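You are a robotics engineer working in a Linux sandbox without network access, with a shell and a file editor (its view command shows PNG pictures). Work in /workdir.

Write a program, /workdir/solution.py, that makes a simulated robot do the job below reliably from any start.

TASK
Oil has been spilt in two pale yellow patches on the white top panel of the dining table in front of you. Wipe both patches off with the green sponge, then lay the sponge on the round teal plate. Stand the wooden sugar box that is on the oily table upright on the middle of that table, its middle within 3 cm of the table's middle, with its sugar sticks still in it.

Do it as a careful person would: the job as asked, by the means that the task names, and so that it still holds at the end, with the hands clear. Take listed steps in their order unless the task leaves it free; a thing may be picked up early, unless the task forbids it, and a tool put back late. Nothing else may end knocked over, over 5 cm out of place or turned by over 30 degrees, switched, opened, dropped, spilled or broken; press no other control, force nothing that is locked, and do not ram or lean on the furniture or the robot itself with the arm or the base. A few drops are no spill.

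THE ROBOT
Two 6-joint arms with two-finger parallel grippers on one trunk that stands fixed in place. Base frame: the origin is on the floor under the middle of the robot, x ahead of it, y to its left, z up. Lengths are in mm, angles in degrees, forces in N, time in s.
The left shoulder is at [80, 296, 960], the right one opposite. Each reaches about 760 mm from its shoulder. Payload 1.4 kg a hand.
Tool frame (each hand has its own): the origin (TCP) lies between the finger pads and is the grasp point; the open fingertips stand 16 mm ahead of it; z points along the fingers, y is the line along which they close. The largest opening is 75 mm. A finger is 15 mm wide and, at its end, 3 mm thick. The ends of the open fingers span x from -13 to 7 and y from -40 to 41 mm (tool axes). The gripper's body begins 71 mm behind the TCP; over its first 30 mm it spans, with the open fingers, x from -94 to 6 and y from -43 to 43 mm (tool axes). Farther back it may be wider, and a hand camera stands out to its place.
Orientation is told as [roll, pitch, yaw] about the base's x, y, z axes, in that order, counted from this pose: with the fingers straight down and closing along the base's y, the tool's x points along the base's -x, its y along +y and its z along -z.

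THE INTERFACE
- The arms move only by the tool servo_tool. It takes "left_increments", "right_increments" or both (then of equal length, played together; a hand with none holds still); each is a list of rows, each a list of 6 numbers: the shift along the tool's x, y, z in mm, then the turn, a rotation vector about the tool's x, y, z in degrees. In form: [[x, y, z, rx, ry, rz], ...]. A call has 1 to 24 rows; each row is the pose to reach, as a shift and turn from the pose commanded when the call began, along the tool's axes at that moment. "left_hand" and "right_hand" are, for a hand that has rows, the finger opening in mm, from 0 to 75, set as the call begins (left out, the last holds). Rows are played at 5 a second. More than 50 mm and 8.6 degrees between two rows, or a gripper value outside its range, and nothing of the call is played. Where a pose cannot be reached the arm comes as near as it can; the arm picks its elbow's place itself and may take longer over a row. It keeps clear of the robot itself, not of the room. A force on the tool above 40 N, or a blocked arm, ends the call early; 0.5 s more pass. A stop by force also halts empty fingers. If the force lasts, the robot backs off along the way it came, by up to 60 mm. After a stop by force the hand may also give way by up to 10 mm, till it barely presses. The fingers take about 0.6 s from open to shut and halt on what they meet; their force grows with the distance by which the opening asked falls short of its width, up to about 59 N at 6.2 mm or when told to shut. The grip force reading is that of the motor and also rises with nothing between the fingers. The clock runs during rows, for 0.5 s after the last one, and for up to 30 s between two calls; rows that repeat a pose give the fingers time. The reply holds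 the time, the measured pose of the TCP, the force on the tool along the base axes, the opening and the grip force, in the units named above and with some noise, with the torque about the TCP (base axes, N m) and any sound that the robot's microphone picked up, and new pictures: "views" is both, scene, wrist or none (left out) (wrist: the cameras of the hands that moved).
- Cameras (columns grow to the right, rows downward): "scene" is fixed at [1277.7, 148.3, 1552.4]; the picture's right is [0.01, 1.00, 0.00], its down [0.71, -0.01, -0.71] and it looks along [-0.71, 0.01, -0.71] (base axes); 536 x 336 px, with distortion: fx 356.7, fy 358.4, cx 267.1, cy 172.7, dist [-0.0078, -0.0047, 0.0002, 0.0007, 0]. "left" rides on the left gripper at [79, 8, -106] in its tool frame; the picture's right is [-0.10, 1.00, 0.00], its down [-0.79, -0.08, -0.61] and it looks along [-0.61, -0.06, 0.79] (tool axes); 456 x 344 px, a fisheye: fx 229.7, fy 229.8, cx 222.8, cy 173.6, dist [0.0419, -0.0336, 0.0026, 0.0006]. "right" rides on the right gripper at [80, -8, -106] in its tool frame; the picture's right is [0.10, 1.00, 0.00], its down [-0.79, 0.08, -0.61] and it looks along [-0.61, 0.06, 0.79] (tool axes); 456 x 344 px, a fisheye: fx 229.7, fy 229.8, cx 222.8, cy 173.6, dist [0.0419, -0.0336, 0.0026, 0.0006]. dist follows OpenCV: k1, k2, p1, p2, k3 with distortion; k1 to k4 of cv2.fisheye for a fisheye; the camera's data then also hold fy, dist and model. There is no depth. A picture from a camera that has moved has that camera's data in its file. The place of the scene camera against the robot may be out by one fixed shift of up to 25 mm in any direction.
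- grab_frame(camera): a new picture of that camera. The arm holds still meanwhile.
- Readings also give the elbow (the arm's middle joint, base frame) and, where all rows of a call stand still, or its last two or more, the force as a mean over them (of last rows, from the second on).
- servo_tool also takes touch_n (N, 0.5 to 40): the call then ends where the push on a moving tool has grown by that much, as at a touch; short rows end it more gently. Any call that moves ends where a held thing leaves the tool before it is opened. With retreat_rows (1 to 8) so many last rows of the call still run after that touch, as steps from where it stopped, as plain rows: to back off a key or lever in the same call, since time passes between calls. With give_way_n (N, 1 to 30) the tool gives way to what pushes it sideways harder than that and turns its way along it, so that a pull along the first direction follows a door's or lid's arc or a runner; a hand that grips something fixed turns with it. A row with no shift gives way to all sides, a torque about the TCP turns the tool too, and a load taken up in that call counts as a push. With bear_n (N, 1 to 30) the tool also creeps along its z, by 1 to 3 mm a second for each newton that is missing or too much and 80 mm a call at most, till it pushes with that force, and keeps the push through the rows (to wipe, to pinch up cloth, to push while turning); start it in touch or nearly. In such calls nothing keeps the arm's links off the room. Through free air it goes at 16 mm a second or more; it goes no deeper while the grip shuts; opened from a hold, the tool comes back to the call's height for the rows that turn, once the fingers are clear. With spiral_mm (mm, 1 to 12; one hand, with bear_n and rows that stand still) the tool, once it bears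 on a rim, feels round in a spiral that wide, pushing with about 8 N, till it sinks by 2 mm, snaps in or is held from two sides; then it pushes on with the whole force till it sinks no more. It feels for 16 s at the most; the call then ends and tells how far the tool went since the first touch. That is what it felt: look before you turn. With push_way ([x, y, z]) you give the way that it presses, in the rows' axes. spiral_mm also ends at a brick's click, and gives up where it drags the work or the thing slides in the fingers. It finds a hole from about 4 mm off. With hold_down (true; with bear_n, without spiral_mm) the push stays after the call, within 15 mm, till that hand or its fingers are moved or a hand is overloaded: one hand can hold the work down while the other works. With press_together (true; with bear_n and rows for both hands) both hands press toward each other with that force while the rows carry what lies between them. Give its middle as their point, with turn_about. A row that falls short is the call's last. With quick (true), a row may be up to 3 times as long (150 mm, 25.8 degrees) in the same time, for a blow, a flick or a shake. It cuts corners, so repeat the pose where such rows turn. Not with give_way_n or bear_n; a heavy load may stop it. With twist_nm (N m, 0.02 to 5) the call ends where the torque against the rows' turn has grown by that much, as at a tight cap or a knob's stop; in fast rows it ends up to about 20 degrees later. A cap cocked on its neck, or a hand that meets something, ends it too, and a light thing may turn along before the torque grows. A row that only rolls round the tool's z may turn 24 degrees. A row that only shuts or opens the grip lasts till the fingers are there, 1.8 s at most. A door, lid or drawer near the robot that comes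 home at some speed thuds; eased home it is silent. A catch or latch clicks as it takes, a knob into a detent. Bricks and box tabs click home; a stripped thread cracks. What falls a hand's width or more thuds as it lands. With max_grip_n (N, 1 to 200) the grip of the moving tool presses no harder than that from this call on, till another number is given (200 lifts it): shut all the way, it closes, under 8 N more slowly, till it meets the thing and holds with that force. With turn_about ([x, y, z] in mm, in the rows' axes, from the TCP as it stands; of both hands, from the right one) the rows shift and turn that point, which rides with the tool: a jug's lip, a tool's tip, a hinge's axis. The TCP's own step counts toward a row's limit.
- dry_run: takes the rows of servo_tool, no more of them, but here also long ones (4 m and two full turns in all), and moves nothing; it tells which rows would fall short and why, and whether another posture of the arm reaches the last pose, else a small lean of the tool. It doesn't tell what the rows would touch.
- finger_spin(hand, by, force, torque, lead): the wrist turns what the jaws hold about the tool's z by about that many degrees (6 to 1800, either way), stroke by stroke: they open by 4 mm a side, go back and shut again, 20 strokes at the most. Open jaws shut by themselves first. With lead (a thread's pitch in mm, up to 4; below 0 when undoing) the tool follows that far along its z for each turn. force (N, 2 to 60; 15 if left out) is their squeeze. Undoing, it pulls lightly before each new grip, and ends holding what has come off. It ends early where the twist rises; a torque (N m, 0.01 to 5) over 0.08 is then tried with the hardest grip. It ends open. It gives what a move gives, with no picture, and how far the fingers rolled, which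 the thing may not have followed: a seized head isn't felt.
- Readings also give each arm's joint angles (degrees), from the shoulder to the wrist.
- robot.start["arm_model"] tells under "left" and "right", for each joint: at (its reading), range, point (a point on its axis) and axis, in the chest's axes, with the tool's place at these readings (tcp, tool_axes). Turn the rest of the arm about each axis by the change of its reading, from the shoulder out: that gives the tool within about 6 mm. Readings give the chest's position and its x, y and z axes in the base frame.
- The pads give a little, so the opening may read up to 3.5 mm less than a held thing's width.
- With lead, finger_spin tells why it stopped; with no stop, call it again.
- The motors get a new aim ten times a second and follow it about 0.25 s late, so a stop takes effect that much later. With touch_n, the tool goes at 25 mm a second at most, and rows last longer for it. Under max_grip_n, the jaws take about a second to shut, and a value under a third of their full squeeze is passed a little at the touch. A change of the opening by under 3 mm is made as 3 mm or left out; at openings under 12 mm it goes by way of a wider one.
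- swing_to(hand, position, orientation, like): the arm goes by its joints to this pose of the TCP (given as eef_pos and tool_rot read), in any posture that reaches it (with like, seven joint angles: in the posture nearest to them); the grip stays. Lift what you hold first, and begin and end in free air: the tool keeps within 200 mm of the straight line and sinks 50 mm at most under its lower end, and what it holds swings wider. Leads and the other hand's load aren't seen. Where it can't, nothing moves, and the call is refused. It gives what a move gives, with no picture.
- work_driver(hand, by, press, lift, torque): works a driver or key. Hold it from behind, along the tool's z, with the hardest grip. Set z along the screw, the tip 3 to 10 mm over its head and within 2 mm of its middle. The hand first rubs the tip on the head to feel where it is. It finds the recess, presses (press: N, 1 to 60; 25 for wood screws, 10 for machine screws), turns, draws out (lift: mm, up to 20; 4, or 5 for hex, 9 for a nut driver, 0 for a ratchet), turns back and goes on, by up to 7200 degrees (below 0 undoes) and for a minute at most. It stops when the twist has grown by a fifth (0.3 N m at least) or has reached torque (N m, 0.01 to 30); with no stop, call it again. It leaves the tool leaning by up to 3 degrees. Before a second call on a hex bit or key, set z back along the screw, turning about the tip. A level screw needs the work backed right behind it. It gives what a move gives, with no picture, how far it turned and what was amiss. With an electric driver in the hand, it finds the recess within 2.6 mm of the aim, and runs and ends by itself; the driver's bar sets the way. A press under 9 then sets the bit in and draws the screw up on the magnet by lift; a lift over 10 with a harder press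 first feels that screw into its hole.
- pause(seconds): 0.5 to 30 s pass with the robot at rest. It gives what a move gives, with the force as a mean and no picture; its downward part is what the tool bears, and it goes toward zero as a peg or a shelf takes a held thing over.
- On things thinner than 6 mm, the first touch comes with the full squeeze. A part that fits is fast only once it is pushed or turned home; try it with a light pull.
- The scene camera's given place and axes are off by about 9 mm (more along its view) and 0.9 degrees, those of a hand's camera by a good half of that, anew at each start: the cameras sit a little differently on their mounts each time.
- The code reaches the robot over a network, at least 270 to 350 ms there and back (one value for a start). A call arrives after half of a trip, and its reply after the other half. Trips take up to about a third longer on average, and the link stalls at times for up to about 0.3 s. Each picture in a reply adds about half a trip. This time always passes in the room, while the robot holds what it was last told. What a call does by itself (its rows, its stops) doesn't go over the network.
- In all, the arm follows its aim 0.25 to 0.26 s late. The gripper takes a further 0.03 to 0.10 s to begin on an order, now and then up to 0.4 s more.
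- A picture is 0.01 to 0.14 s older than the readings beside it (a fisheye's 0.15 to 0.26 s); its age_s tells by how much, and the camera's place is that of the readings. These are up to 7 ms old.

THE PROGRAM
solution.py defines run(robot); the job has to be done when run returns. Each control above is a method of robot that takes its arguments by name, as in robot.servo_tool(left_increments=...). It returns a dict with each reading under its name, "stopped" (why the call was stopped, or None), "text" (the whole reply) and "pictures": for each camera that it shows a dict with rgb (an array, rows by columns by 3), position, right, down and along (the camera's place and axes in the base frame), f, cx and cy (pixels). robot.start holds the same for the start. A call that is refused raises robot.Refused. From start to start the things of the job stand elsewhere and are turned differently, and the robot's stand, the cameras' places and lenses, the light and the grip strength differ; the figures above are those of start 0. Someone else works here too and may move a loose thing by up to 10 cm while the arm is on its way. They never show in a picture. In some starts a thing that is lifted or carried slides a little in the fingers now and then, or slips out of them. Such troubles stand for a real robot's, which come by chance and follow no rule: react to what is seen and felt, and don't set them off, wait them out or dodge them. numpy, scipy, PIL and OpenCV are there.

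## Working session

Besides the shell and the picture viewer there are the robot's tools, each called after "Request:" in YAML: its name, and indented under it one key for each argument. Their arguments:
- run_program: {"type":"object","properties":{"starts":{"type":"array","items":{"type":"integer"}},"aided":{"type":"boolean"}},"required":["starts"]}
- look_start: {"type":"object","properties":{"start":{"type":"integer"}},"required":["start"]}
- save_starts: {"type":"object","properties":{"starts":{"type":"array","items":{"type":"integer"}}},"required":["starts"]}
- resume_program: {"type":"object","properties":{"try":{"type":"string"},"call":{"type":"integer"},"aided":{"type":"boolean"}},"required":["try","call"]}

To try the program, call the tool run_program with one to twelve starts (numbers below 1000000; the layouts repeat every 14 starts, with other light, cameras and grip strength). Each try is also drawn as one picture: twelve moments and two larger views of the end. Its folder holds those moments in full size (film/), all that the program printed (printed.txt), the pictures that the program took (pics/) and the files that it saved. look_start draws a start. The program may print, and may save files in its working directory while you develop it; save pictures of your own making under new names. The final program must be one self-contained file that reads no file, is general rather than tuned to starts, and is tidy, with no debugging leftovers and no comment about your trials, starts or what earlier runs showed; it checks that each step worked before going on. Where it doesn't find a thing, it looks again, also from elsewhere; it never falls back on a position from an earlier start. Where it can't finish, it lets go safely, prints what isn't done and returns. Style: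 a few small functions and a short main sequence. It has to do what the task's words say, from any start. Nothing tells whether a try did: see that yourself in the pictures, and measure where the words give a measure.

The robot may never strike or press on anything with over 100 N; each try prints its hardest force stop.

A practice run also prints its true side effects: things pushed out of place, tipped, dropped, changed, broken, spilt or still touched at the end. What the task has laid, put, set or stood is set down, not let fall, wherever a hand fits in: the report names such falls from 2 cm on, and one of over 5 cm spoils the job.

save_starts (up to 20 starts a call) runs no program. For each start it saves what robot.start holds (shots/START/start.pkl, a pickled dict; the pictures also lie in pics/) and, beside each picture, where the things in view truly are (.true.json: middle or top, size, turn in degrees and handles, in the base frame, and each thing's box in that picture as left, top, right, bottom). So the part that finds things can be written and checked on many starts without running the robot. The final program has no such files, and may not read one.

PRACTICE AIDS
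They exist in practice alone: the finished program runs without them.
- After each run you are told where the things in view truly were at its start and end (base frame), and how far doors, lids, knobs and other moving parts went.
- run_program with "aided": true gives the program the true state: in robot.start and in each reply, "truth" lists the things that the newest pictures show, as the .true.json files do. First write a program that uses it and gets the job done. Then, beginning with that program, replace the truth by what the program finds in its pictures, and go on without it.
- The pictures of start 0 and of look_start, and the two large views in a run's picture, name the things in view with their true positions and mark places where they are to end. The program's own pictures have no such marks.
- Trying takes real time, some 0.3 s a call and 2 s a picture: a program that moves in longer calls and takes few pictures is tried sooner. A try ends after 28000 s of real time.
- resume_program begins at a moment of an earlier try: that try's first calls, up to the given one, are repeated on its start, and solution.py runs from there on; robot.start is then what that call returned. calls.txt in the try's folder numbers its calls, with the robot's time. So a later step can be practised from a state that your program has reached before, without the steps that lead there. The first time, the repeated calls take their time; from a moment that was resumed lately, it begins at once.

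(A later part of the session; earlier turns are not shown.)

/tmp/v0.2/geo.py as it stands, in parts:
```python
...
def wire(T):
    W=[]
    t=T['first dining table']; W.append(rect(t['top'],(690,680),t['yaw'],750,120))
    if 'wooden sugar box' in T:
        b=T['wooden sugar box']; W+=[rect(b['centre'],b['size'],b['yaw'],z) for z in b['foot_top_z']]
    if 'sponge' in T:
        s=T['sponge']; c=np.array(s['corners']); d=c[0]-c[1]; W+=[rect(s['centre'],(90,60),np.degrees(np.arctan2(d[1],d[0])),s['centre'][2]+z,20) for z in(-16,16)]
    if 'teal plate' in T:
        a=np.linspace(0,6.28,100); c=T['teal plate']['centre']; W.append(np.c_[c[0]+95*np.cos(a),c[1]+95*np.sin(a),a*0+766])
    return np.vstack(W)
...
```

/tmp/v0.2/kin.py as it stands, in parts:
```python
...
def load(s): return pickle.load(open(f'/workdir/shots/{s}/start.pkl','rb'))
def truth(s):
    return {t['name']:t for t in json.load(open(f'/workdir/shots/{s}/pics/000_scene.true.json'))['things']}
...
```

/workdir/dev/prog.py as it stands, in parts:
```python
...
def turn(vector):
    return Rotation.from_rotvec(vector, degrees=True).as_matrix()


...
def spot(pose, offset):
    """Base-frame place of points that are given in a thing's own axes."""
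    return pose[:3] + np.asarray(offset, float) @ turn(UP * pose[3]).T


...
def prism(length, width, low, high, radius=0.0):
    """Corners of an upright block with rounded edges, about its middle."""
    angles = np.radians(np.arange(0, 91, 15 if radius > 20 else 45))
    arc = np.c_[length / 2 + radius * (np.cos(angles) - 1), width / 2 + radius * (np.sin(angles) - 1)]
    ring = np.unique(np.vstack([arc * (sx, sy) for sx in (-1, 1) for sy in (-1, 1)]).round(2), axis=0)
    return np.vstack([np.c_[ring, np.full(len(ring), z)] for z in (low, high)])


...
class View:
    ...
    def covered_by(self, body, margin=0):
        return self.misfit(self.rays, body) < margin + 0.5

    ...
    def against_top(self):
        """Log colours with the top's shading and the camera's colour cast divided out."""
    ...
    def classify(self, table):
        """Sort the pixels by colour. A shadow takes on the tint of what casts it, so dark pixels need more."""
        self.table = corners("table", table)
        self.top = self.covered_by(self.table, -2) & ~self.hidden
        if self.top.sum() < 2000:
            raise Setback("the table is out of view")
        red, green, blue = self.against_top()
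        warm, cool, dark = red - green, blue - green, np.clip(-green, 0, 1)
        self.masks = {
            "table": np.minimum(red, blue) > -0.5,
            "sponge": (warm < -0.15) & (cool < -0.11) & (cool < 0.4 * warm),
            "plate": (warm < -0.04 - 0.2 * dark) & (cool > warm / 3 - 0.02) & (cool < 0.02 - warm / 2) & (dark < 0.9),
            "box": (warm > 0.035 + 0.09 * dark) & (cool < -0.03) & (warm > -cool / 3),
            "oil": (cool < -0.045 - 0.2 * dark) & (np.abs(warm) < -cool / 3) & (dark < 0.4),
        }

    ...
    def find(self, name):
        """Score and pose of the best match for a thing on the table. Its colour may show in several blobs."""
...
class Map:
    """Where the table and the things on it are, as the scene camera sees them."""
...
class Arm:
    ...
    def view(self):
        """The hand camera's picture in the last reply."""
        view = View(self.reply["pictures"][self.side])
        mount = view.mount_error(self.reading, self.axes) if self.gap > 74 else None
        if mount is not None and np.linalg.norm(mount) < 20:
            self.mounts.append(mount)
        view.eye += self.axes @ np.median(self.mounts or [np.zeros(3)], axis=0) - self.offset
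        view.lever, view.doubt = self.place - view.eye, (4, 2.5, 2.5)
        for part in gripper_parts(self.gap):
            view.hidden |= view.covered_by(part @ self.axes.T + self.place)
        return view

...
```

View /workdir/dev/z.png

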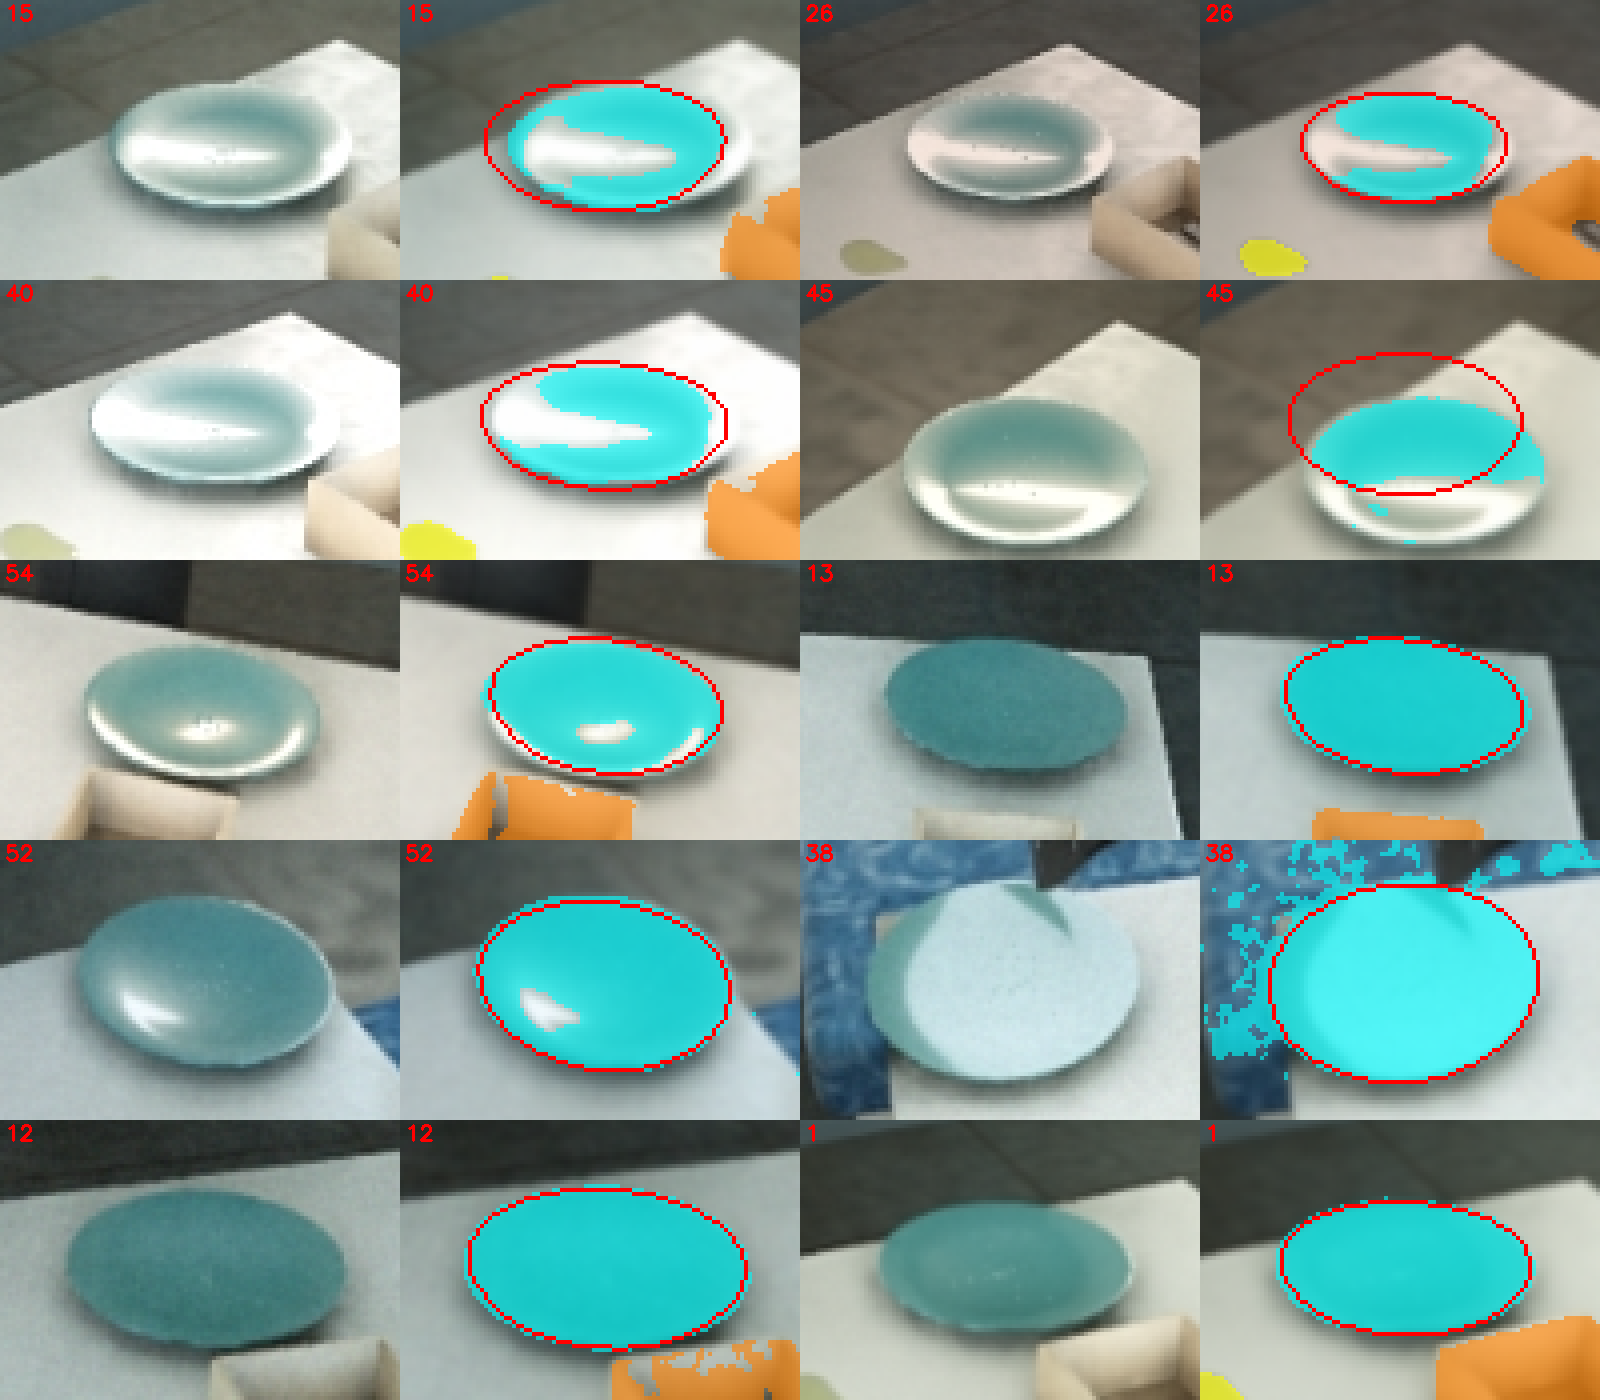

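```bash
cd /workdir/dev; cat > t_pl.py <<'EOF'
from geo import *
import prog,sys
rooms=[]
for s in range(60):
    T=truth(s); room=prog.Map(load(s)['pictures']['scene']); v=room.view
    true=np.r_[T["first dining table"]["top"][:2],750,0]
    rooms.append((s,room,np.array(T['teal plate']['centre'][:2])-true[:2],v.against_top()))
def test(label,fns,field=None):
    E=[];S=[]
    for s,room,t,(r,g,b) in rooms:
        v=room.view; warm,cool,dark=r-g,b-g,np.clip(-g,0,1); fits=[]
        top=v.top
        if field: v.top=v.covered_by(prog.spot(room.table,prog.prism(690,680,-24,field)),0)&~v.hidden
        for a,k in fns:
            v.masks['plate']=(warm<-a-k*dark)&(cool>warm/3-.02)&(cool<.02-warm/2)&(dark<.9); fits.append(v.find('plate'))
        v.top=top
        sc,p=max(fits,key=lambda f:f[0])
        E.append((prog.turn([0,0,-room.table[3]])@np.r_[p[:2]-room.table[:2],0])[:2]-t); S.append(sc)
    d=np.linalg.norm(E,axis=1); print(label,np.mean(E,0).round(1),np.percentile(d,[50,90,100]).round(1),np.argsort(-d)[:3],np.percentile(S,[0,5,50]).round(2),flush=True)
for f in (None,16,30):
  for fn in ([(.04,.08)],[(.035,.12)],[(.03,.1)],[(.025,.15)],[(.02,.2)],[(.045,0),(.04,.2)]):
    test(f'{fn} {f}',fn,f)
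EOF
OMP_NUM_THREADS=1 python t_pl.py
```

```text
[(0.04, 0.08)] None [ 0.3 -1.1] [2.1 6.  9.9] [52 40 15] [0.66 0.79 0.94]
[(0.035, 0.12)] None [-1.3 -0.3] [ 2.   5.7 33.1] [45 54 15] [0.57 0.81 0.94]
[(0.03, 0.1)] None [ 0.2 -1. ] [2.1 6.6 9.9] [52 54 40] [0.71 0.8  0.92]
[(0.025, 0.15)] None [-1.1 -0.2] [2.5 5.7 9.7] [15 54 40] [0.71 0.82 0.93]
[(0.02, 0.2)] None [-2.2  0.3] [ 3.   5.7 21.3] [45 54 15] [0.67 0.8  0.93]
[(0.045, 0), (0.04, 0.2)] None [-1.6 -0.5] [ 2.3  5.2 15.9] [54 15 25] [0.7  0.87 0.95]
[(0.04, 0.08)] 16 [-0.9 -0.7] [1.7 4.5 9.5] [40 15 54] [0.7  0.77 0.95]
[(0.035, 0.12)] 16 [-1.9  0. ] [ 2.   4.9 28.3] [45 54 26] [0.54 0.79 0.95]
[(0.03, 0.1)] 16 [-1.  -0.6] [1.7 5.1 8.6] [54 40 15] [0.72 0.79 0.94]
[(0.025, 0.15)] 16 [-1.8  0. ] [2.2 5.3 8.8] [54 40 26] [0.76 0.8  0.94]
[(0.02, 0.2)] 16 [-2.5  0.5] [ 2.8  6.  11.6] [45 54 26] [0.73 0.79 0.94]
[(0.045, 0), (0.04, 0.2)] 16 [-2.3 -0.2] [ 2.6  5.3 14.5] [54 15 40] [0.71 0.84 0.95]
[(0.04, 0.08)] 30 [-1.1 -0.6] [1.6 3.9 9.5] [40 15 54] [0.7  0.75 0.95]
[(0.035, 0.12)] 30 [-1.8 -0.2] [ 2.1  4.8 12.3] [54 26 40] [0.56 0.76 0.95]
[(0.03, 0.1)] 30 [-1.2 -0.5] [1.8 4.2 8.6] [54 40 15] [0.72 0.77 0.95]
[(0.025, 0.15)] 30 [-1.9  0.1] [2.3 5.3 8.8] [54 40 26] [0.76 0.78 0.95]
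[(0.02, 0.2)] 30 [-2.4  0.6] [ 2.7  5.7 11.2] [54 45 26] [0.73 0.78 0.94]
[(0.045, 0), (0.04, 0.2)] 30 [-2.3 -0.2] [ 2.5  5.4 14.5] [54 15 40] [0.71 0.8  0.95]
```

```bash
cd /workdir/dev; sed -i 's/"plate": (warm < -0.04 - 0.2 \* dark)/"plate": (warm < -0.03 - 0.1 * dark)/' prog.py; grep -n '"plate": (warm' prog.py; cd ..; cat dev/prog.py dev/rec.py > solution.py; python -c "import solution"
```

```text
194:            "plate": (warm < -0.03 - 0.1 * dark) & (cool > warm / 3 - 0.02) & (cool < 0.02 - warm / 2) & (dark < 0.9),
```

Request:
run_program:
  starts: [1,3]
  aided: true

```text
start 1: the program ran to its end; ended at 173 s after 100 calls; force stops 0; side effects: none; picture: runs/007_start1/film.png
truly, at the start (base frame, mm): sponge middle [450.0, -150.0, 766.0]; teal plate middle [355.0, 168.0, 758.0], turned 19.0 degrees; wooden sugar box middle [606.0, 164.0, 777.0], turned 0.0 degrees; first dining table top [605.0, 40.0, 750.0], turned 0.0 degrees; sugar stick middle [606.0, 189.0, 759.0], turned 0.0 degrees; sugar stick middle [606.0, 164.0, 759.0], turned 0.0 degrees; sugar stick middle [606.0, 139.0, 759.0], turned 0.0 degrees
truly, at the end (base frame, mm): sponge middle [359.0, 172.0, 772.0]; teal plate middle [355.0, 168.0, 758.0], turned 19.0 degrees; wooden sugar box middle [602.0, 45.0, 777.0], turned -1.0 degrees; first dining table top [605.0, 40.0, 750.0], turned 0.0 degrees
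# put_down
  92 t160.1 l n3 [604.6  91.3 799.9] [-0.1, -30.5, 0.0] F[2.9, -0.6, 0.0] gap 5.5 58.4N   
  93 t161.1 l n1 [604.   90.5 797.2] [-0.5, -30.5, 0.1] F[12.5, -4.3, 0.9] gap 5.5 57.6N   
  94 t164.4 l n6 [604.   91.6 796.8] [-0.5, -30.5, 0.1] F[-1.3, 0.8, 0.1] gap 75.0 0.1N 75  
  95 t166.4 l n6 [604.6  90.  840.3] [-0.3, -29.8, -0.1] F[-6.4, 3.5, -1.7] gap 75.0 0.1N   
  96 t168.2 l n4 [605.1  88.2 929.2] [-0.5, -30.9, -0.1] F[-6.9, 4.6, 0.2] gap 75.0 0.1N   
  97 t171.2 l n11 [299.9 398.2 979.6] [0.1, 0.2, 0.3] F[2.0, 0.4, -0.1] gap 75.0 0.0N   
## box_centred
    [98] scene  sponge [362 176  55] 0.94 plate [364 171   3] 0.89 box [613  46  -1] 0.97 table [613.2  40.6  -0.2]
## box_centred -> True
## sponge_laid
    [99] scene  sponge [362 176  55] 0.93 plate [364 171   2] 0.89 box [613  46  -1] 0.96 table [613.2  40.6  -0.2]
    [100] scene  sponge [362 176  55] 0.93 plate [364 171   2] 0.89 box [613  46  -1] 0.96 table [613.2  40.6  -0.2]
## sponge_laid -> True
## let_go




























































































































































































































































































































































































































































































































































































































































































































































































































































































































































































































































































































































































































































































































































































































































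































































































end

start 3: the program ran to its end; ended at 203 s after 113 calls; force stops 0; side effects: none; picture: runs/007_start3/film.png
truly, at the start (base frame, mm): sponge middle [500.0, -150.0, 766.0]; teal plate middle [406.0, 141.0, 758.0], turned -93.0 degrees; wooden sugar box middle [679.0, 273.0, 777.0], turned 0.0 degrees; first dining table top [655.0, 40.0, 750.0], turned 0.0 degrees; sugar stick middle [679.0, 248.0, 759.0], turned 0.0 degrees; sugar stick middle [679.0, 273.0, 759.0], turned 0.0 degrees; sugar stick middle [679.0, 298.0, 759.0], turned 0.0 degrees
truly, at the end (base frame, mm): sponge middle [412.0, 146.0, 772.0]; teal plate middle [406.0, 141.0, 758.0], turned -94.0 degrees; wooden sugar box middle [659.0, 40.0, 777.0], turned 1.0 degrees; first dining table top [655.0, 40.0, 750.0], turned 0.0 degrees
own
  105 t189.4 l n5 [643.2 100.  812.2] [-1.4, -39.8, 0.9] F[1.2, 2.1, 5.8] gap 5.3 56.2N   
  106 t191.1 l n4 [643.3 100.2 811. ] [-1.3, -40.2, 0.7] F[-3.6, 1.6, 8.4] gap 5.3 55.7N   
  107 t193.5 l n6 [630.8 103.6 782.7] [0.9, -37.3, -0.7] F[-7.0, 4.1, 3.6] gap 74.4 0.0N 75  
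  108 t195.4 l n5 [627.1 106.4 808. ] [1.8, -35.6, -1.5] F[-2.0, 0.5, -2.0] gap 74.4 0.0N   
  109 t197.0 l n4 [626.3 107.4 887.6] [0.4, -38.1, -0.6] F[7.4, -3.8, -0.6] gap 74.4 0.0N   
  110 t200.3 l n12 [297.  403.9 986.5] [-0.9, -1.1, -0.1] F[5.2, 0.3, 2.5] gap 74.4 0.1N   
## box_centred
    [111] scene  sponge [422 162  58] 0.93 plate [423 153   0] 0.92 box [678  52   1] 0.96 table [671.3  51.7  -0.2]
## box_centred -> True
## sponge_laid
    [112] scene  sponge [423 164  51] 0.95 plate [424 154   1] 0.93 box [678  52   1] 0.95 table [671.3  51.7  -0.2]
    [113] scene  sponge [423 164  53] 0.96 plate [423 153   0] 0.92 box [677  52   1] 0.97 table [671.3  51.7  -0.2]
## sponge_laid -> True
## let_go




























































































































































































































































































































































































































































































































































































































































































































































































































































































































































































































































































































































































































































































































































































































































































































































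end
```

```bash
cd /workdir; grep -v '^$' runs/007_start1/printed.txt | cut -c1-210
```

```text
    [0] scene  sponge [ 459 -148    2] 0.93 plate [361 170   3] 0.91 box [618 165  -1] 0.96 table [613.2  40.6  -0.2]
    mount left [ 6.9  3.2 -5.5]
    oil scene [array([605., -68.]), array([455., -20.])]
## oil_gone
## oil_gone -> False
## wipe_oil
    [1] scene  sponge [ 459 -148    2] 0.94 plate [361 170   3] 0.90 box [618 165  -1] 0.96 table [613.2  40.6  -0.2]
  2 t3.6 l n6 [288.3 401.7 977.5] [0.1, 0.6, 0.2] F[-0.6, -0.6, -1.9] gap 75.0 0.0N   
  3 t6.6 r n11 [ 427.5 -160.7  901.4] [0.0, -10.0, 21.4] F[-6.1, -3.8, -2.1] gap 75.0 0.1N   
  4 t7.6 r n1 [ 427.4 -160.4  901.4] [0.1, -10.0, 21.4] F[-4.3, -2.8, 0.0] gap 75.0 0.1N  {'views': 'both'} 
    [4] scene  sponge [ 459 -148    2] 0.95 plate [361 171   4] 0.91 box [618 165  -1] 0.96 table [613.2  40.6  -0.2]
    mount right [ 0.9 -1.1 -2.6]
    [4] wrist sponge [ 449.5 -143.7  753.8   -2.1] score 0.97
    offset right [-9.8  4.4  3.8]
  5 t10.6 r n6 [ 445.3 -146.6  815.7] [-0.1, -29.5, -1.8] F[5.0, 1.3, -0.8] gap 75.0 0.1N   
  6 t11.6 r n1 [ 445.2 -146.5  815.6] [-0.1, -29.4, -1.8] F[3.0, 2.1, -1.3] gap 75.0 0.1N  {'views': 'both'} 
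    [6] scene  sponge [ 459 -148    2] 0.94 plate [361 171   4] 0.91 box [618 165   0] 0.97 table [613.2  40.6  -0.2]
    mount right [ 0.9 -1.2 -2.8]
    [6] wrist sponge [ 456.8 -148.4  752.    -1.4] score 0.93
    offset right [-12.1   4.1   5.9]
  7 t13.6 r n1 [ 439.5 -148.7  815.7] [-0.2, -29.6, -1.6] F[4.3, 1.7, -1.5] gap 75.0 0.2N   
  8 t14.6 r n1 [ 441.1 -147.4  819.3] [0.0, -30.4, -1.5] F[3.4, 0.9, -1.5] gap 75.0 0.0N   
  9 t16.0 r n3 [ 449.2 -145.8  799.1] [0.3, -31.0, -1.5] F[-4.1, -1.9, 1.0] gap 75.0 0.1N   
  10 t17.0 r n1 [ 447.8 -147.3  791.1] [0.2, -30.1, -1.5] F[-6.6, -3.4, 1.8] gap 75.0 0.1N   
  11 t18.4 r n3 [ 447.9 -148.7  775.3] [-0.2, -29.4, -1.4] F[-2.5, 0.3, 0.5] gap 75.0 0.1N   
  12 t19.5 r n1 [ 452.  -148.3  777. ] [-0.1, -30.1, -1.2] F[-0.1, 0.0, 1.2] gap 75.0 0.0N   
  13 t25.5 r n8 [ 454.7 -147.5  778.4] [0.0, -30.4, -1.2] F[-1.5, 0.1, 2.4] gap 31.2 8.9N 0 {'max_grip_n': 15} 
    [14] scene  sponge [ 462 -148    3] 0.87 plate [361 171   4] 0.91 box [618 165   0] 0.96 table [613.2  40.6  -0.2]
## wipe
  15 t27.8 r n3 [ 449.4 -149.   785.9] [-0.9, -28.8, -0.6] F[1.1, 0.8, -3.1] gap 28.3 9.5N   
  16 t29.0 r n2 [ 457.2 -146.7  798.9] [0.2, -30.3, -1.4] F[2.6, 1.7, -1.8] gap 28.3 9.1N   
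  17 t32.0 r n11 [ 608.9 -102.9  808.2] [0.1, -31.2, 23.8] F[-12.7, -3.7, 0.6] gap 28.3 9.9N   
  18 t33.0 r n1 [ 607.1 -103.5  796.8] [0.0, -30.0, 24.3] F[-10.2, -3.4, 1.4] gap 28.3 9.5N   
  19 t34.2 r n2 [ 608.2 -102.4  787.3] [0.0, -30.0, 24.3] F[-7.2, -0.9, 1.5] gap 28.3 9.3N   
  20 t35.4 r n1 [ 609.  -102.   785.5] [0.0, -30.3, 24.3] F[-3.7, -1.0, 3.8] gap 28.4 9.7N   
  21 t38.2 r n10 [ 610.4 -101.   781. ] [0.0, -30.9, 24.4] F[-3.8, -2.0, 5.0] gap 28.6 9.9N  {'bear_n': 3.0} 
  22 t40.4 r n7 [597.5 -53.1 780.5] [-2.2, -32.9, 24.6] F[-0.2, -1.8, 4.2] gap 28.6 10.4N  {'bear_n': 3.0} 
  23 t41.6 r n2 [591.6 -39.8 780.1] [-2.4, -33.0, 24.5] F[-4.7, -5.8, 3.7] gap 28.6 9.7N  {'bear_n': 3.0} 
  24 t43.8 r n7 [604.3 -63.3 778.7] [2.9, -33.4, 24.7] F[-4.9, 0.7, 5.5] gap 28.6 11.1N  {'bear_n': 3.0} 
  25 t45.4 r n4 [624.5 -97.  778.9] [2.4, -34.3, 24.9] F[-11.3, -1.2, 5.4] gap 28.6 10.6N  {'bear_n': 3.0} 
  26 t47.7 r n7 [617.6 -77.1 776. ] [-4.2, -34.7, 24.6] F[-1.2, -5.1, 6.3] gap 28.6 11.1N  {'bear_n': 3.0} 
  27 t49.5 r n5 [597.  -28.  777.6] [-3.1, -35.4, 24.5] F[-3.8, -5.2, 5.6] gap 28.6 10.5N  {'bear_n': 3.0} 
  28 t51.9 r n8 [608.7 -50.1 776.8] [3.8, -35.5, 24.8] F[2.0, 4.7, 6.8] gap 28.6 11.2N  {'bear_n': 3.0} 
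  29 t53.7 r n5 [631.6 -97.1 777.8] [2.9, -36.0, 25.0] F[-8.3, 0.5, 5.8] gap 28.6 11.2N  {'bear_n': 3.0} 
  30 t55.3 r n4 [628.4 -86.2 775.4] [-0.3, -36.1, 24.8] F[3.2, 0.5, 5.8] gap 28.7 11.2N  {'bear_n': 3.0} 
  31 t56.7 r n3 [625.8 -79.4 775.3] [-3.4, -36.2, 24.6] F[5.2, -0.7, 6.2] gap 28.6 11.2N  {'bear_n': 3.0} 
  32 t57.9 r n2 [621.5 -69.5 775.5] [-4.9, -36.3, 24.6] F[2.8, -3.4, 7.2] gap 28.6 11.7N  {'bear_n': 3.0} 
  33 t59.1 r n2 [615.4 -66.1 779.5] [-4.2, -35.4, 24.9] F[7.4, -0.3, 1.5] gap 28.6 10.4N   
  34 t60.4 r n2 [600.1 -59.4 783.3] [-2.3, -32.6, 24.9] F[1.5, -1.3, 0.2] gap 28.4 10.1N   
  35 t61.6 r n2 [584.9 -59.1 787.3] [-0.8, -29.0, 24.8] F[0.7, -0.7, -2.3] gap 28.3 9.8N   
    [36] scene  sponge [592 -56  25] 0.80 plate [381  91  -5] 0.31 box [618 165   0] 0.96 table [613.2  40.6  -0.2]
## wipe
  37 t63.7 r n2 [584.3 -56.1 799.1] [0.3, -29.6, 24.2] F[7.4, 2.7, -0.7] gap 28.3 10.1N   
  38 t64.7 r n1 [583.8 -58.6 796.6] [0.3, -29.6, 24.1] F[11.7, 6.2, -2.2] gap 28.3 9.5N   
  39 t67.2 r n8 [464.9 -53.4 797.8] [0.0, -30.1, 37.2] F[6.3, 4.1, -1.7] gap 28.3 9.4N   
  40 t68.4 r n2 [469.  -49.5 795.9] [-0.1, -31.9, 37.7] F[1.0, -1.4, 2.7] gap 28.3 9.6N   
  41 t69.7 r n2 [465.3 -52.  784.5] [-0.2, -30.7, 38.1] F[-5.3, -3.3, 3.6] gap 28.4 9.7N   
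  42 t72.5 r n10 [466.9 -50.9 779.8] [-0.2, -31.0, 38.1] F[-1.9, -2.3, 5.5] gap 28.6 10.4N  {'bear_n': 3.0} 
  43 t74.8 r n7 [441.4  -4.1 779.5] [-2.5, -32.9, 38.6] F[0.2, -3.0, 4.5] gap 28.6 10.6N  {'bear_n': 3.0} 
  44 t76.0 r n2 [435.7   3.  778.7] [-2.9, -33.0, 38.5] F[-2.1, -4.7, 5.8] gap 28.6 9.6N  {'bear_n': 3.0} 
  45 t78.2 r n7 [454.5 -20.  777.9] [2.8, -33.3, 38.5] F[-6.6, -0.1, 7.2] gap 28.6 10.2N  {'bear_n': 3.0} 
  46 t79.8 r n4 [476.8 -44.3 777.8] [2.6, -33.9, 38.6] F[-6.0, 0.7, 6.7] gap 28.6 10.2N  {'bear_n': 3.0} 
  47 t82.0 r n7 [462.4 -20.6 776.3] [-4.2, -34.1, 38.8] F[3.4, -2.4, 5.6] gap 28.6 10.2N  {'bear_n': 3.0} 
  48 t83.7 r n4 [438.5  12.  777. ] [-3.7, -34.8, 38.6] F[1.7, -3.3, 6.9] gap 28.6 10.8N  {'bear_n': 3.0} 
  49 t85.9 r n7 [456.5 -10.9 776.3] [3.5, -34.9, 38.5] F[-5.6, 1.2, 6.3] gap 28.6 10.4N  {'bear_n': 3.0} 
  50 t87.5 r n4 [482.6 -42.3 776.6] [2.8, -35.4, 38.8] F[-5.7, 1.4, 5.6] gap 28.6 10.8N  {'bear_n': 3.0} 
  51 t89.1 r n4 [476.7 -32.1 775.9] [-0.9, -35.2, 38.9] F[4.2, 0.4, 4.9] gap 28.6 10.9N  {'bear_n': 3.0} 
  52 t90.5 r n3 [472.8 -26.4 775. ] [-4.1, -35.3, 38.8] F[4.6, -1.6, 5.1] gap 28.6 11.4N  {'bear_n': 3.0} 
  53 t91.7 r n2 [465.9 -16.1 775.1] [-5.1, -35.5, 38.8] F[5.0, -2.4, 5.9] gap 28.6 11.1N  {'bear_n': 3.0} 
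  54 t93.0 r n2 [454.8 -13.2 780.1] [-3.5, -33.9, 39.1] F[4.7, 0.4, 0.9] gap 28.6 10.3N   
  55 t94.2 r n2 [434.7 -14.9 785.9] [-1.1, -30.1, 38.8] F[4.0, 1.9, -2.5] gap 28.4 8.8N   
  56 t95.4 r n2 [426.3 -17.6 797.3] [-0.6, -28.1, 38.6] F[0.2, -0.3, -2.5] gap 28.3 9.3N   
  57 t96.4 r n1 [429.1 -14.5 801.1] [0.0, -30.1, 37.7] F[7.2, 4.3, -3.3] gap 28.3 9.2N   
  58 t97.7 r n1 [424.3 -16.8 796. ] [0.4, -30.2, 37.6] F[4.4, 4.3, -3.2] gap 28.3 9.7N   
  59 t100.5 r n10 [ 450.4 -159.8  795.9] [0.6, -29.6, 20.7] F[4.1, 1.9, -1.8] gap 28.3 9.7N   
## oil_gone
  60 t104.1 l n13 [445.   38.4 966.7] [-0.3, -10.4, -34.0] F[-6.0, 4.4, -2.9] gap 75.0 0.0N   ['left hand out of reach, approached as far as the arm can: row 13 (row 13: joint 4 at its end (1 is at the shoulder
  61 t105.1 l n1 [446.   38.  968.5] [-0.3, -10.7, -34.0] F[-5.2, 4.1, -1.8] gap 75.0 0.1N  {'views': 'both'} 
    [61] scene  sponge [ 444 -151   23] 0.89 plate [361 171   3] 0.90 box [618 165  -1] 0.96 table [613.2  40.6  -0.2]
    [61] wrist box [609.5 154.6 750.    0.4] score 0.97
    offset left [ -8.6 -10.3   0. ]
  62 t108.7 l n10 [304.7 412.  978.9] [0.6, 0.4, -0.2] F[-1.0, -1.7, -1.6] gap 75.0 0.1N   
    oil scene []
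    oil wrist []
## oil_gone -> True
## sponge_laid
## sponge_laid -> False
## lay_sponge
    [63] scene  sponge [ 443 -151   23] 0.91 plate [361 171   4] 0.91 box [618 165  -1] 0.96 table [613.2  40.6  -0.2]
  64 t111.0 r n3 [ 449.7 -160.2  811.2] [0.3, -30.4, 20.7] F[1.5, 0.9, -2.6] gap 28.3 9.4N   
  65 t116.4 r n23 [360.6 165.7 820.5] [-1.0, -30.9, 60.7] F[-6.0, -8.5, -0.7] gap 28.3 9.7N   
  66 t117.5 r n1 [358.8 165.9 812.7] [-0.1, -29.8, 60.6] F[-5.6, -10.5, 0.1] gap 28.3 9.6N   
    [67] scene  sponge [327 195  51] 0.96 plate [361 171   4] 0.90 box [618 165   0] 0.96 table [613.2  40.6  -0.2]
## put_down
  68 t120.1 r n5 [359.8 169.2 794.2] [-0.2, -30.2, 60.7] F[-0.4, 0.3, 1.1] gap 28.3 9.4N   
  69 t121.3 r n2 [359.8 169.6 790.1] [-0.1, -30.7, 60.5] F[-0.5, 0.2, 2.6] gap 28.4 9.8N   
  70 t123.7 r n6 [358.3 167.8 787.9] [0.2, -30.3, 59.9] F[-0.1, -1.0, 1.0] gap 75.0 0.0N 75  
  71 t125.7 r n6 [356.1 163.5 820.4] [0.2, -28.1, 60.1] F[0.9, -0.9, -2.7] gap 75.0 0.1N   
  72 t127.3 r n4 [354.6 162.9 899.5] [0.0, -29.9, 60.4] F[0.5, -0.5, -2.8] gap 75.0 0.1N   
  73 t131.1 r n15 [ 303.7 -400.9  973.6] [1.1, -1.0, 0.0] F[-4.0, 3.0, -3.6] gap 75.0 0.0N   
## sponge_laid
    [74] scene  sponge [361 176  55] 0.94 plate [360 170   4] 0.91 box [618 165   0] 0.96 table [613.2  40.6  -0.2]
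    [75] scene  sponge [360 177  56] 0.92 plate [360 171   4] 0.91 box [618 165  -1] 0.96 table [613.2  40.6  -0.2]
## sponge_laid -> True
## box_centred
    [76] scene  sponge [361 176  55] 0.94 plate [360 171   3] 0.90 box [618 165   0] 0.96 table [613.2  40.6  -0.2]
## box_centred -> False
## centre_box
  77 t136.4 l n11 [553.1 181.5 904.7] [0.1, -10.7, -15.3] F[-4.3, 1.5, 0.5] gap 75.0 0.0N   
  78 t137.4 l n1 [551.8 181.7 904.7] [0.1, -10.4, -15.4] F[-3.0, 1.2, 0.9] gap 75.0 0.1N  {'views': 'both'} 
    [78] scene  sponge [360 178  57] 0.92 plate [361 170   3] 0.90 box [618 165  -1] 0.96 table [613.2  40.6  -0.2]
    [78] wrist box [619.3 169.5 750.9  -0.1] score 0.97
    offset left [-7.7 -5.7  0.9]
  79 t140.3 l n5 [594.1 215.4 827.8] [0.3, -28.6, -0.3] F[10.5, -3.4, -1.3] gap 75.0 0.0N   
  80 t141.3 l n1 [598.  218.4 834.8] [0.0, -29.9, 0.2] F[10.7, -2.4, -0.4] gap 75.0 0.1N   
  81 t142.3 l n1 [597.9 218.5 834.7] [0.0, -29.9, 0.2] F[6.2, -2.2, -1.8] gap 75.0 0.1N  {'views': 'both'} 
    [81] scene  sponge [361 176  55] 0.94 plate [360 170   4] 0.90 box [618 165   0] 0.94 table [613.2  40.6  -0.2]
    [81] wrist box [616.4 171.2 748.4  -0.9] score 0.85
    offset left [-9.5  0.8 -0.7]
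  82 t144.0 l n1 [599.6 218.5 838.8] [0.1, -30.0, -0.6] F[9.9, -2.0, -1.5] gap 75.0 0.0N   
  83 t145.6 l n4 [608.9 217.2 823. ] [-0.2, -31.8, -0.6] F[0.4, -1.0, 1.5] gap 75.0 0.1N   
  84 t146.8 l n2 [605.4 217.1 807.2] [0.0, -29.8, -1.2] F[-7.8, 0.4, 1.6] gap 75.0 0.1N   
  85 t148.2 l n3 [609.3 216.8 796. ] [0.0, -30.1, -1.2] F[-0.7, 0.1, 1.5] gap 75.0 0.0N   
  86 t151.2 l n8 [608.6 217.3 794.7] [-0.1, -29.9, -1.2] F[-5.5, 0.9, 1.1] gap 5.5 58.4N 0 {'max_grip_n': 200} 
  87 t152.4 l n2 [606.5 217.7 797. ] [0.0, -29.3, -1.0] F[-2.8, 0.4, -1.9] gap 5.5 57.8N   
  88 t153.7 l n2 [603.5 218.5 799.7] [0.2, -28.1, -1.1] F[3.4, -0.5, -3.5] gap 5.5 58.5N   
  89 t154.9 l n2 [606.2 219.1 806.2] [0.5, -29.1, -1.1] F[8.3, -1.7, -4.7] gap 5.5 58.0N   
  90 t157.5 l n9 [609.   96.6 824.4] [0.2, -31.9, -0.7] F[-10.7, 5.3, -1.4] gap 5.5 58.5N   
  91 t158.7 l n2 [603.1  94.4 808.1] [0.3, -29.8, 0.0] F[-12.6, 6.4, -0.6] gap 5.5 58.0N   
## put_down
  92 t160.1 l n3 [604.6  91.3 799.9] [-0.1, -30.5, 0.0] F[2.9, -0.6, 0.0] gap 5.5 58.4N   
  93 t161.1 l n1 [604.   90.5 797.2] [-0.5, -30.5, 0.1] F[12.5, -4.3, 0.9] gap 5.5 57.6N   
  94 t164.4 l n6 [604.   91.6 796.8] [-0.5, -30.5, 0.1] F[-1.3, 0.8, 0.1] gap 75.0 0.1N 75  
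  95 t166.4 l n6 [604.6  90.  840.3] [-0.3, -29.8, -0.1] F[-6.4, 3.5, -1.7] gap 75.0 0.1N   
  96 t168.2 l n4 [605.1  88.2 929.2] [-0.5, -30.9, -0.1] F[-6.9, 4.6, 0.2] gap 75.0 0.1N   
  97 t171.2 l n11 [299.9 398.2 979.6] [0.1, 0.2, 0.3] F[2.0, 0.4, -0.1] gap 75.0 0.0N   
## box_centred
    [98] scene  sponge [362 176  55] 0.94 plate [364 171   3] 0.89 box [613  46  -1] 0.97 table [613.2  40.6  -0.2]
## box_centred -> True
## sponge_laid
    [99] scene  sponge [362 176  55] 0.93 plate [364 171   2] 0.89 box [613  46  -1] 0.96 table [613.2  40.6  -0.2]
    [100] scene  sponge [362 176  55] 0.93 plate [364 171   2] 0.89 box [613  46  -1] 0.96 table [613.2  40.6  -0.2]
## sponge_laid -> True
## let_go
end
```

```bash
cd /workdir; grep -v '^$' runs/007_start3/printed.txt | cut -c1-260 | tail -n 75
```

```text
## put_down
  69 t125.5 r n5 [425.  153.1 796.3] [0.0, -37.9, 53.1] F[0.1, -1.1, 1.4] gap 24.2 9.1N   
  70 t126.8 r n1 [426.1 154.1 794.4] [0.1, -38.8, 52.8] F[2.8, 4.1, 1.6] gap 24.2 10.0N   
  71 t127.8 r n1 [425.9 153.9 793.4] [0.1, -38.7, 52.9] F[1.3, 0.9, 1.5] gap 24.2 10.3N   
  72 t130.1 r n6 [424.  151.9 790.4] [0.0, -38.3, 52.8] F[-0.8, -2.3, 2.0] gap 74.7 0.1N 75  
  73 t132.2 r n6 [418.8 144.  822.1] [0.0, -35.9, 53.0] F[0.3, 0.2, -2.1] gap 74.7 0.2N   
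  74 t133.8 r n4 [420.5 145.5 903.5] [0.0, -37.8, 53.0] F[0.4, -0.5, -3.1] gap 74.7 0.2N   
  75 t137.5 r n14 [ 303.6 -384.2  980.4] [1.3, -0.7, 0.2] F[-4.3, 2.8, -2.6] gap 74.7 0.0N   
## sponge_laid
    [76] scene  sponge [422 162  58] 0.93 plate [424 153   0] 0.91 box [698 284   0] 0.96 table [671.3  51.7  -0.2]
    [77] scene  sponge [423 164  51] 0.94 plate [427 153  -2] 0.90 box [698 284   0] 0.95 table [671.3  51.7  -0.2]
## sponge_laid -> True
## box_centred
    [78] scene  sponge [423 163  51] 0.93 plate [428 152  -1] 0.92 box [699 284   0] 0.96 table [671.3  51.7  -0.2]
## box_centred -> False
## centre_box
  79 t142.4 l n9 [569.6 296.5 905.9] [-0.1, -11.0, -3.1] F[-7.1, 0.7, -1.0] gap 75.0 0.1N   
  80 t143.4 l n1 [564.3 296.1 892.6] [-0.1, -8.8, -3.2] F[4.9, 0.3, -0.6] gap 75.0 0.1N  {'views': 'both'} 
    [80] scene  sponge [422 162  58] 0.93 plate [427 152   0] 0.90 box [699 283   0] 0.96 table [671.3  51.7  -0.2]
    [80] wrist box [693.5 292.2 749.9  -0.7] score 0.92
    offset left [-13.6 -13.2  -1.1]
  81 t146.3 l n5 [657.6 335.6 833.8] [0.5, -37.6, -0.8] F[-2.3, -0.3, -0.5] gap 75.0 0.1N   
  82 t147.3 l n1 [657.7 335.7 834.2] [0.5, -37.6, -0.7] F[1.4, -0.9, -0.5] gap 75.0 0.0N  {'views': 'both'} 
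    [82] scene  sponge [423 163  53] 0.97 plate [424 154  -1] 0.91 box [698 284   0] 0.95 table [671.3  51.7  -0.2]
    [82] wrist box [848.6 254.8 751.8 -16.5] score 0.86
    offset left [-13.6 -13.2  -1.1]
Setback: the box has moved
## let_go
  83 t150.7 l n6 [657.7 335.6 834.7] [0.5, -37.6, -0.7] F[2.9, -0.7, -2.1] gap 75.0 0.0N 75  
  84 t152.7 l n6 [655.3 336.5 879.7] [0.0, -38.1, -1.0] F[1.8, -0.7, -3.5] gap 75.0 0.1N   
  85 t154.4 l n4 [656.8 338.5 978.3] [0.1, -40.0, -1.0] F[-10.0, -1.7, -3.6] gap 75.0 0.0N   
  86 t157.2 l n10 [303.  410.6 981.5] [-0.6, 0.6, 0.2] F[1.0, -2.0, 1.8] gap 75.0 0.1N   
## box_centred
    [87] scene  sponge [422 162  58] 0.93 plate [428 153   2] 0.88 box [698 285   0] 0.96 table [671.3  51.7  -0.2]
## box_centred -> False
## centre_box
  88 t160.7 l n9 [578.1 294.  902. ] [0.2, -11.6, -2.5] F[2.5, 0.6, 0.7] gap 75.0 0.1N   
  89 t161.8 l n1 [573.5 294.  897.7] [0.2, -10.1, -2.5] F[-7.8, 0.7, -1.8] gap 75.0 0.0N  {'views': 'both'} 
    [89] scene  sponge [423 163  51] 0.95 plate [424 154  -1] 0.91 box [698 284   0] 0.95 table [671.3  51.7  -0.2]
    [89] wrist box [697.5 284.  749.9  -0.7] score 0.93
    offset left [-14.4 -12.8  -1.2]
  90 t164.5 l n5 [654.9 334.7 828. ] [0.2, -36.8, -0.9] F[10.4, 0.3, -0.6] gap 75.0 0.0N   
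  91 t165.5 l n1 [653.9 335.3 836.8] [0.1, -37.9, -0.7] F[11.1, 0.0, -1.3] gap 75.0 0.0N   
  92 t166.6 l n1 [653.7 335.3 836.4] [0.1, -37.8, -0.8] F[6.2, -1.5, -0.5] gap 75.0 0.1N  {'views': 'both'} 
    [92] scene  sponge [423 163  53] 0.96 plate [424 153   0] 0.92 box [699 283   0] 0.95 table [671.3  51.7  -0.2]
    [92] wrist box [705.8 287.7 751.3  -1.2] score 0.73
    offset left [-7.2 -8.6  0. ]
  93 t169.1 l n2 [657.6 334.6 852.4] [0.2, -39.8, -1.1] F[-6.2, -1.3, 0.7] gap 75.0 0.1N   
  94 t170.3 l n2 [653.1 337.  834.7] [-0.3, -37.5, -1.1] F[-4.5, -1.1, 0.4] gap 75.0 0.1N   
  95 t171.8 l n3 [661.3 336.2 810. ] [-0.1, -38.1, -1.2] F[2.6, -1.1, 1.1] gap 75.0 0.0N   
  96 t173.3 l n3 [663.  337.2 793.8] [-0.1, -37.7, -1.1] F[-0.4, -1.5, 0.9] gap 75.0 0.1N   
  97 t176.1 l n8 [663.6 336.5 794.4] [-0.9, -37.9, -0.8] F[-4.9, -0.7, 1.9] gap 5.6 55.9N 0 {'max_grip_n': 200} 
  98 t177.4 l n2 [662.2 336.7 798.3] [0.0, -37.0, -1.0] F[-7.1, 0.5, -1.5] gap 5.6 56.0N   
  99 t178.6 l n2 [662.1 336.6 799.3] [0.2, -37.1, -1.1] F[8.1, 0.1, -3.7] gap 5.6 56.0N   
  100 t179.9 l n2 [659.8 337.8 804.3] [0.3, -36.9, -1.4] F[8.3, 0.6, -3.0] gap 5.6 56.5N   
  101 t181.1 l n1 [660.7 336.5 806.9] [0.5, -37.2, -1.6] F[-0.1, 1.0, -2.5] gap 5.6 55.6N   
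  102 t185.1 l n16 [639.1 108.9 822.5] [1.1, -39.6, -1.7] F[-8.7, 4.5, -1.1] gap 5.0 55.9N   
  103 t186.5 l n2 [638.5 106.1 817.1] [-0.5, -39.1, 0.7] F[-12.4, 5.7, 1.8] gap 5.0 55.9N   
  104 t187.5 l n1 [641.1 101.8 814.7] [-1.5, -39.1, 0.9] F[1.0, 0.2, 1.6] gap 5.0 55.5N   
## put_down
  105 t189.4 l n5 [643.2 100.  812.2] [-1.4, -39.8, 0.9] F[1.2, 2.1, 5.8] gap 5.3 56.2N   
  106 t191.1 l n4 [643.3 100.2 811. ] [-1.3, -40.2, 0.7] F[-3.6, 1.6, 8.4] gap 5.3 55.7N   
  107 t193.5 l n6 [630.8 103.6 782.7] [0.9, -37.3, -0.7] F[-7.0, 4.1, 3.6] gap 74.4 0.0N 75  
  108 t195.4 l n5 [627.1 106.4 808. ] [1.8, -35.6, -1.5] F[-2.0, 0.5, -2.0] gap 74.4 0.0N   
  109 t197.0 l n4 [626.3 107.4 887.6] [0.4, -38.1, -0.6] F[7.4, -3.8, -0.6] gap 74.4 0.0N   
  110 t200.3 l n12 [297.  403.9 986.5] [-0.9, -1.1, -0.1] F[5.2, 0.3, 2.5] gap 74.4 0.1N   
## box_centred
    [111] scene  sponge [422 162  58] 0.93 plate [423 153   0] 0.92 box [678  52   1] 0.96 table [671.3  51.7  -0.2]
## box_centred -> True
## sponge_laid
    [112] scene  sponge [423 164  51] 0.95 plate [424 154   1] 0.93 box [678  52   1] 0.95 table [671.3  51.7  -0.2]
    [113] scene  sponge [423 164  53] 0.96 plate [423 153   0] 0.92 box [677  52   1] 0.97 table [671.3  51.7  -0.2]
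## sponge_laid -> True
## let_go
end
```

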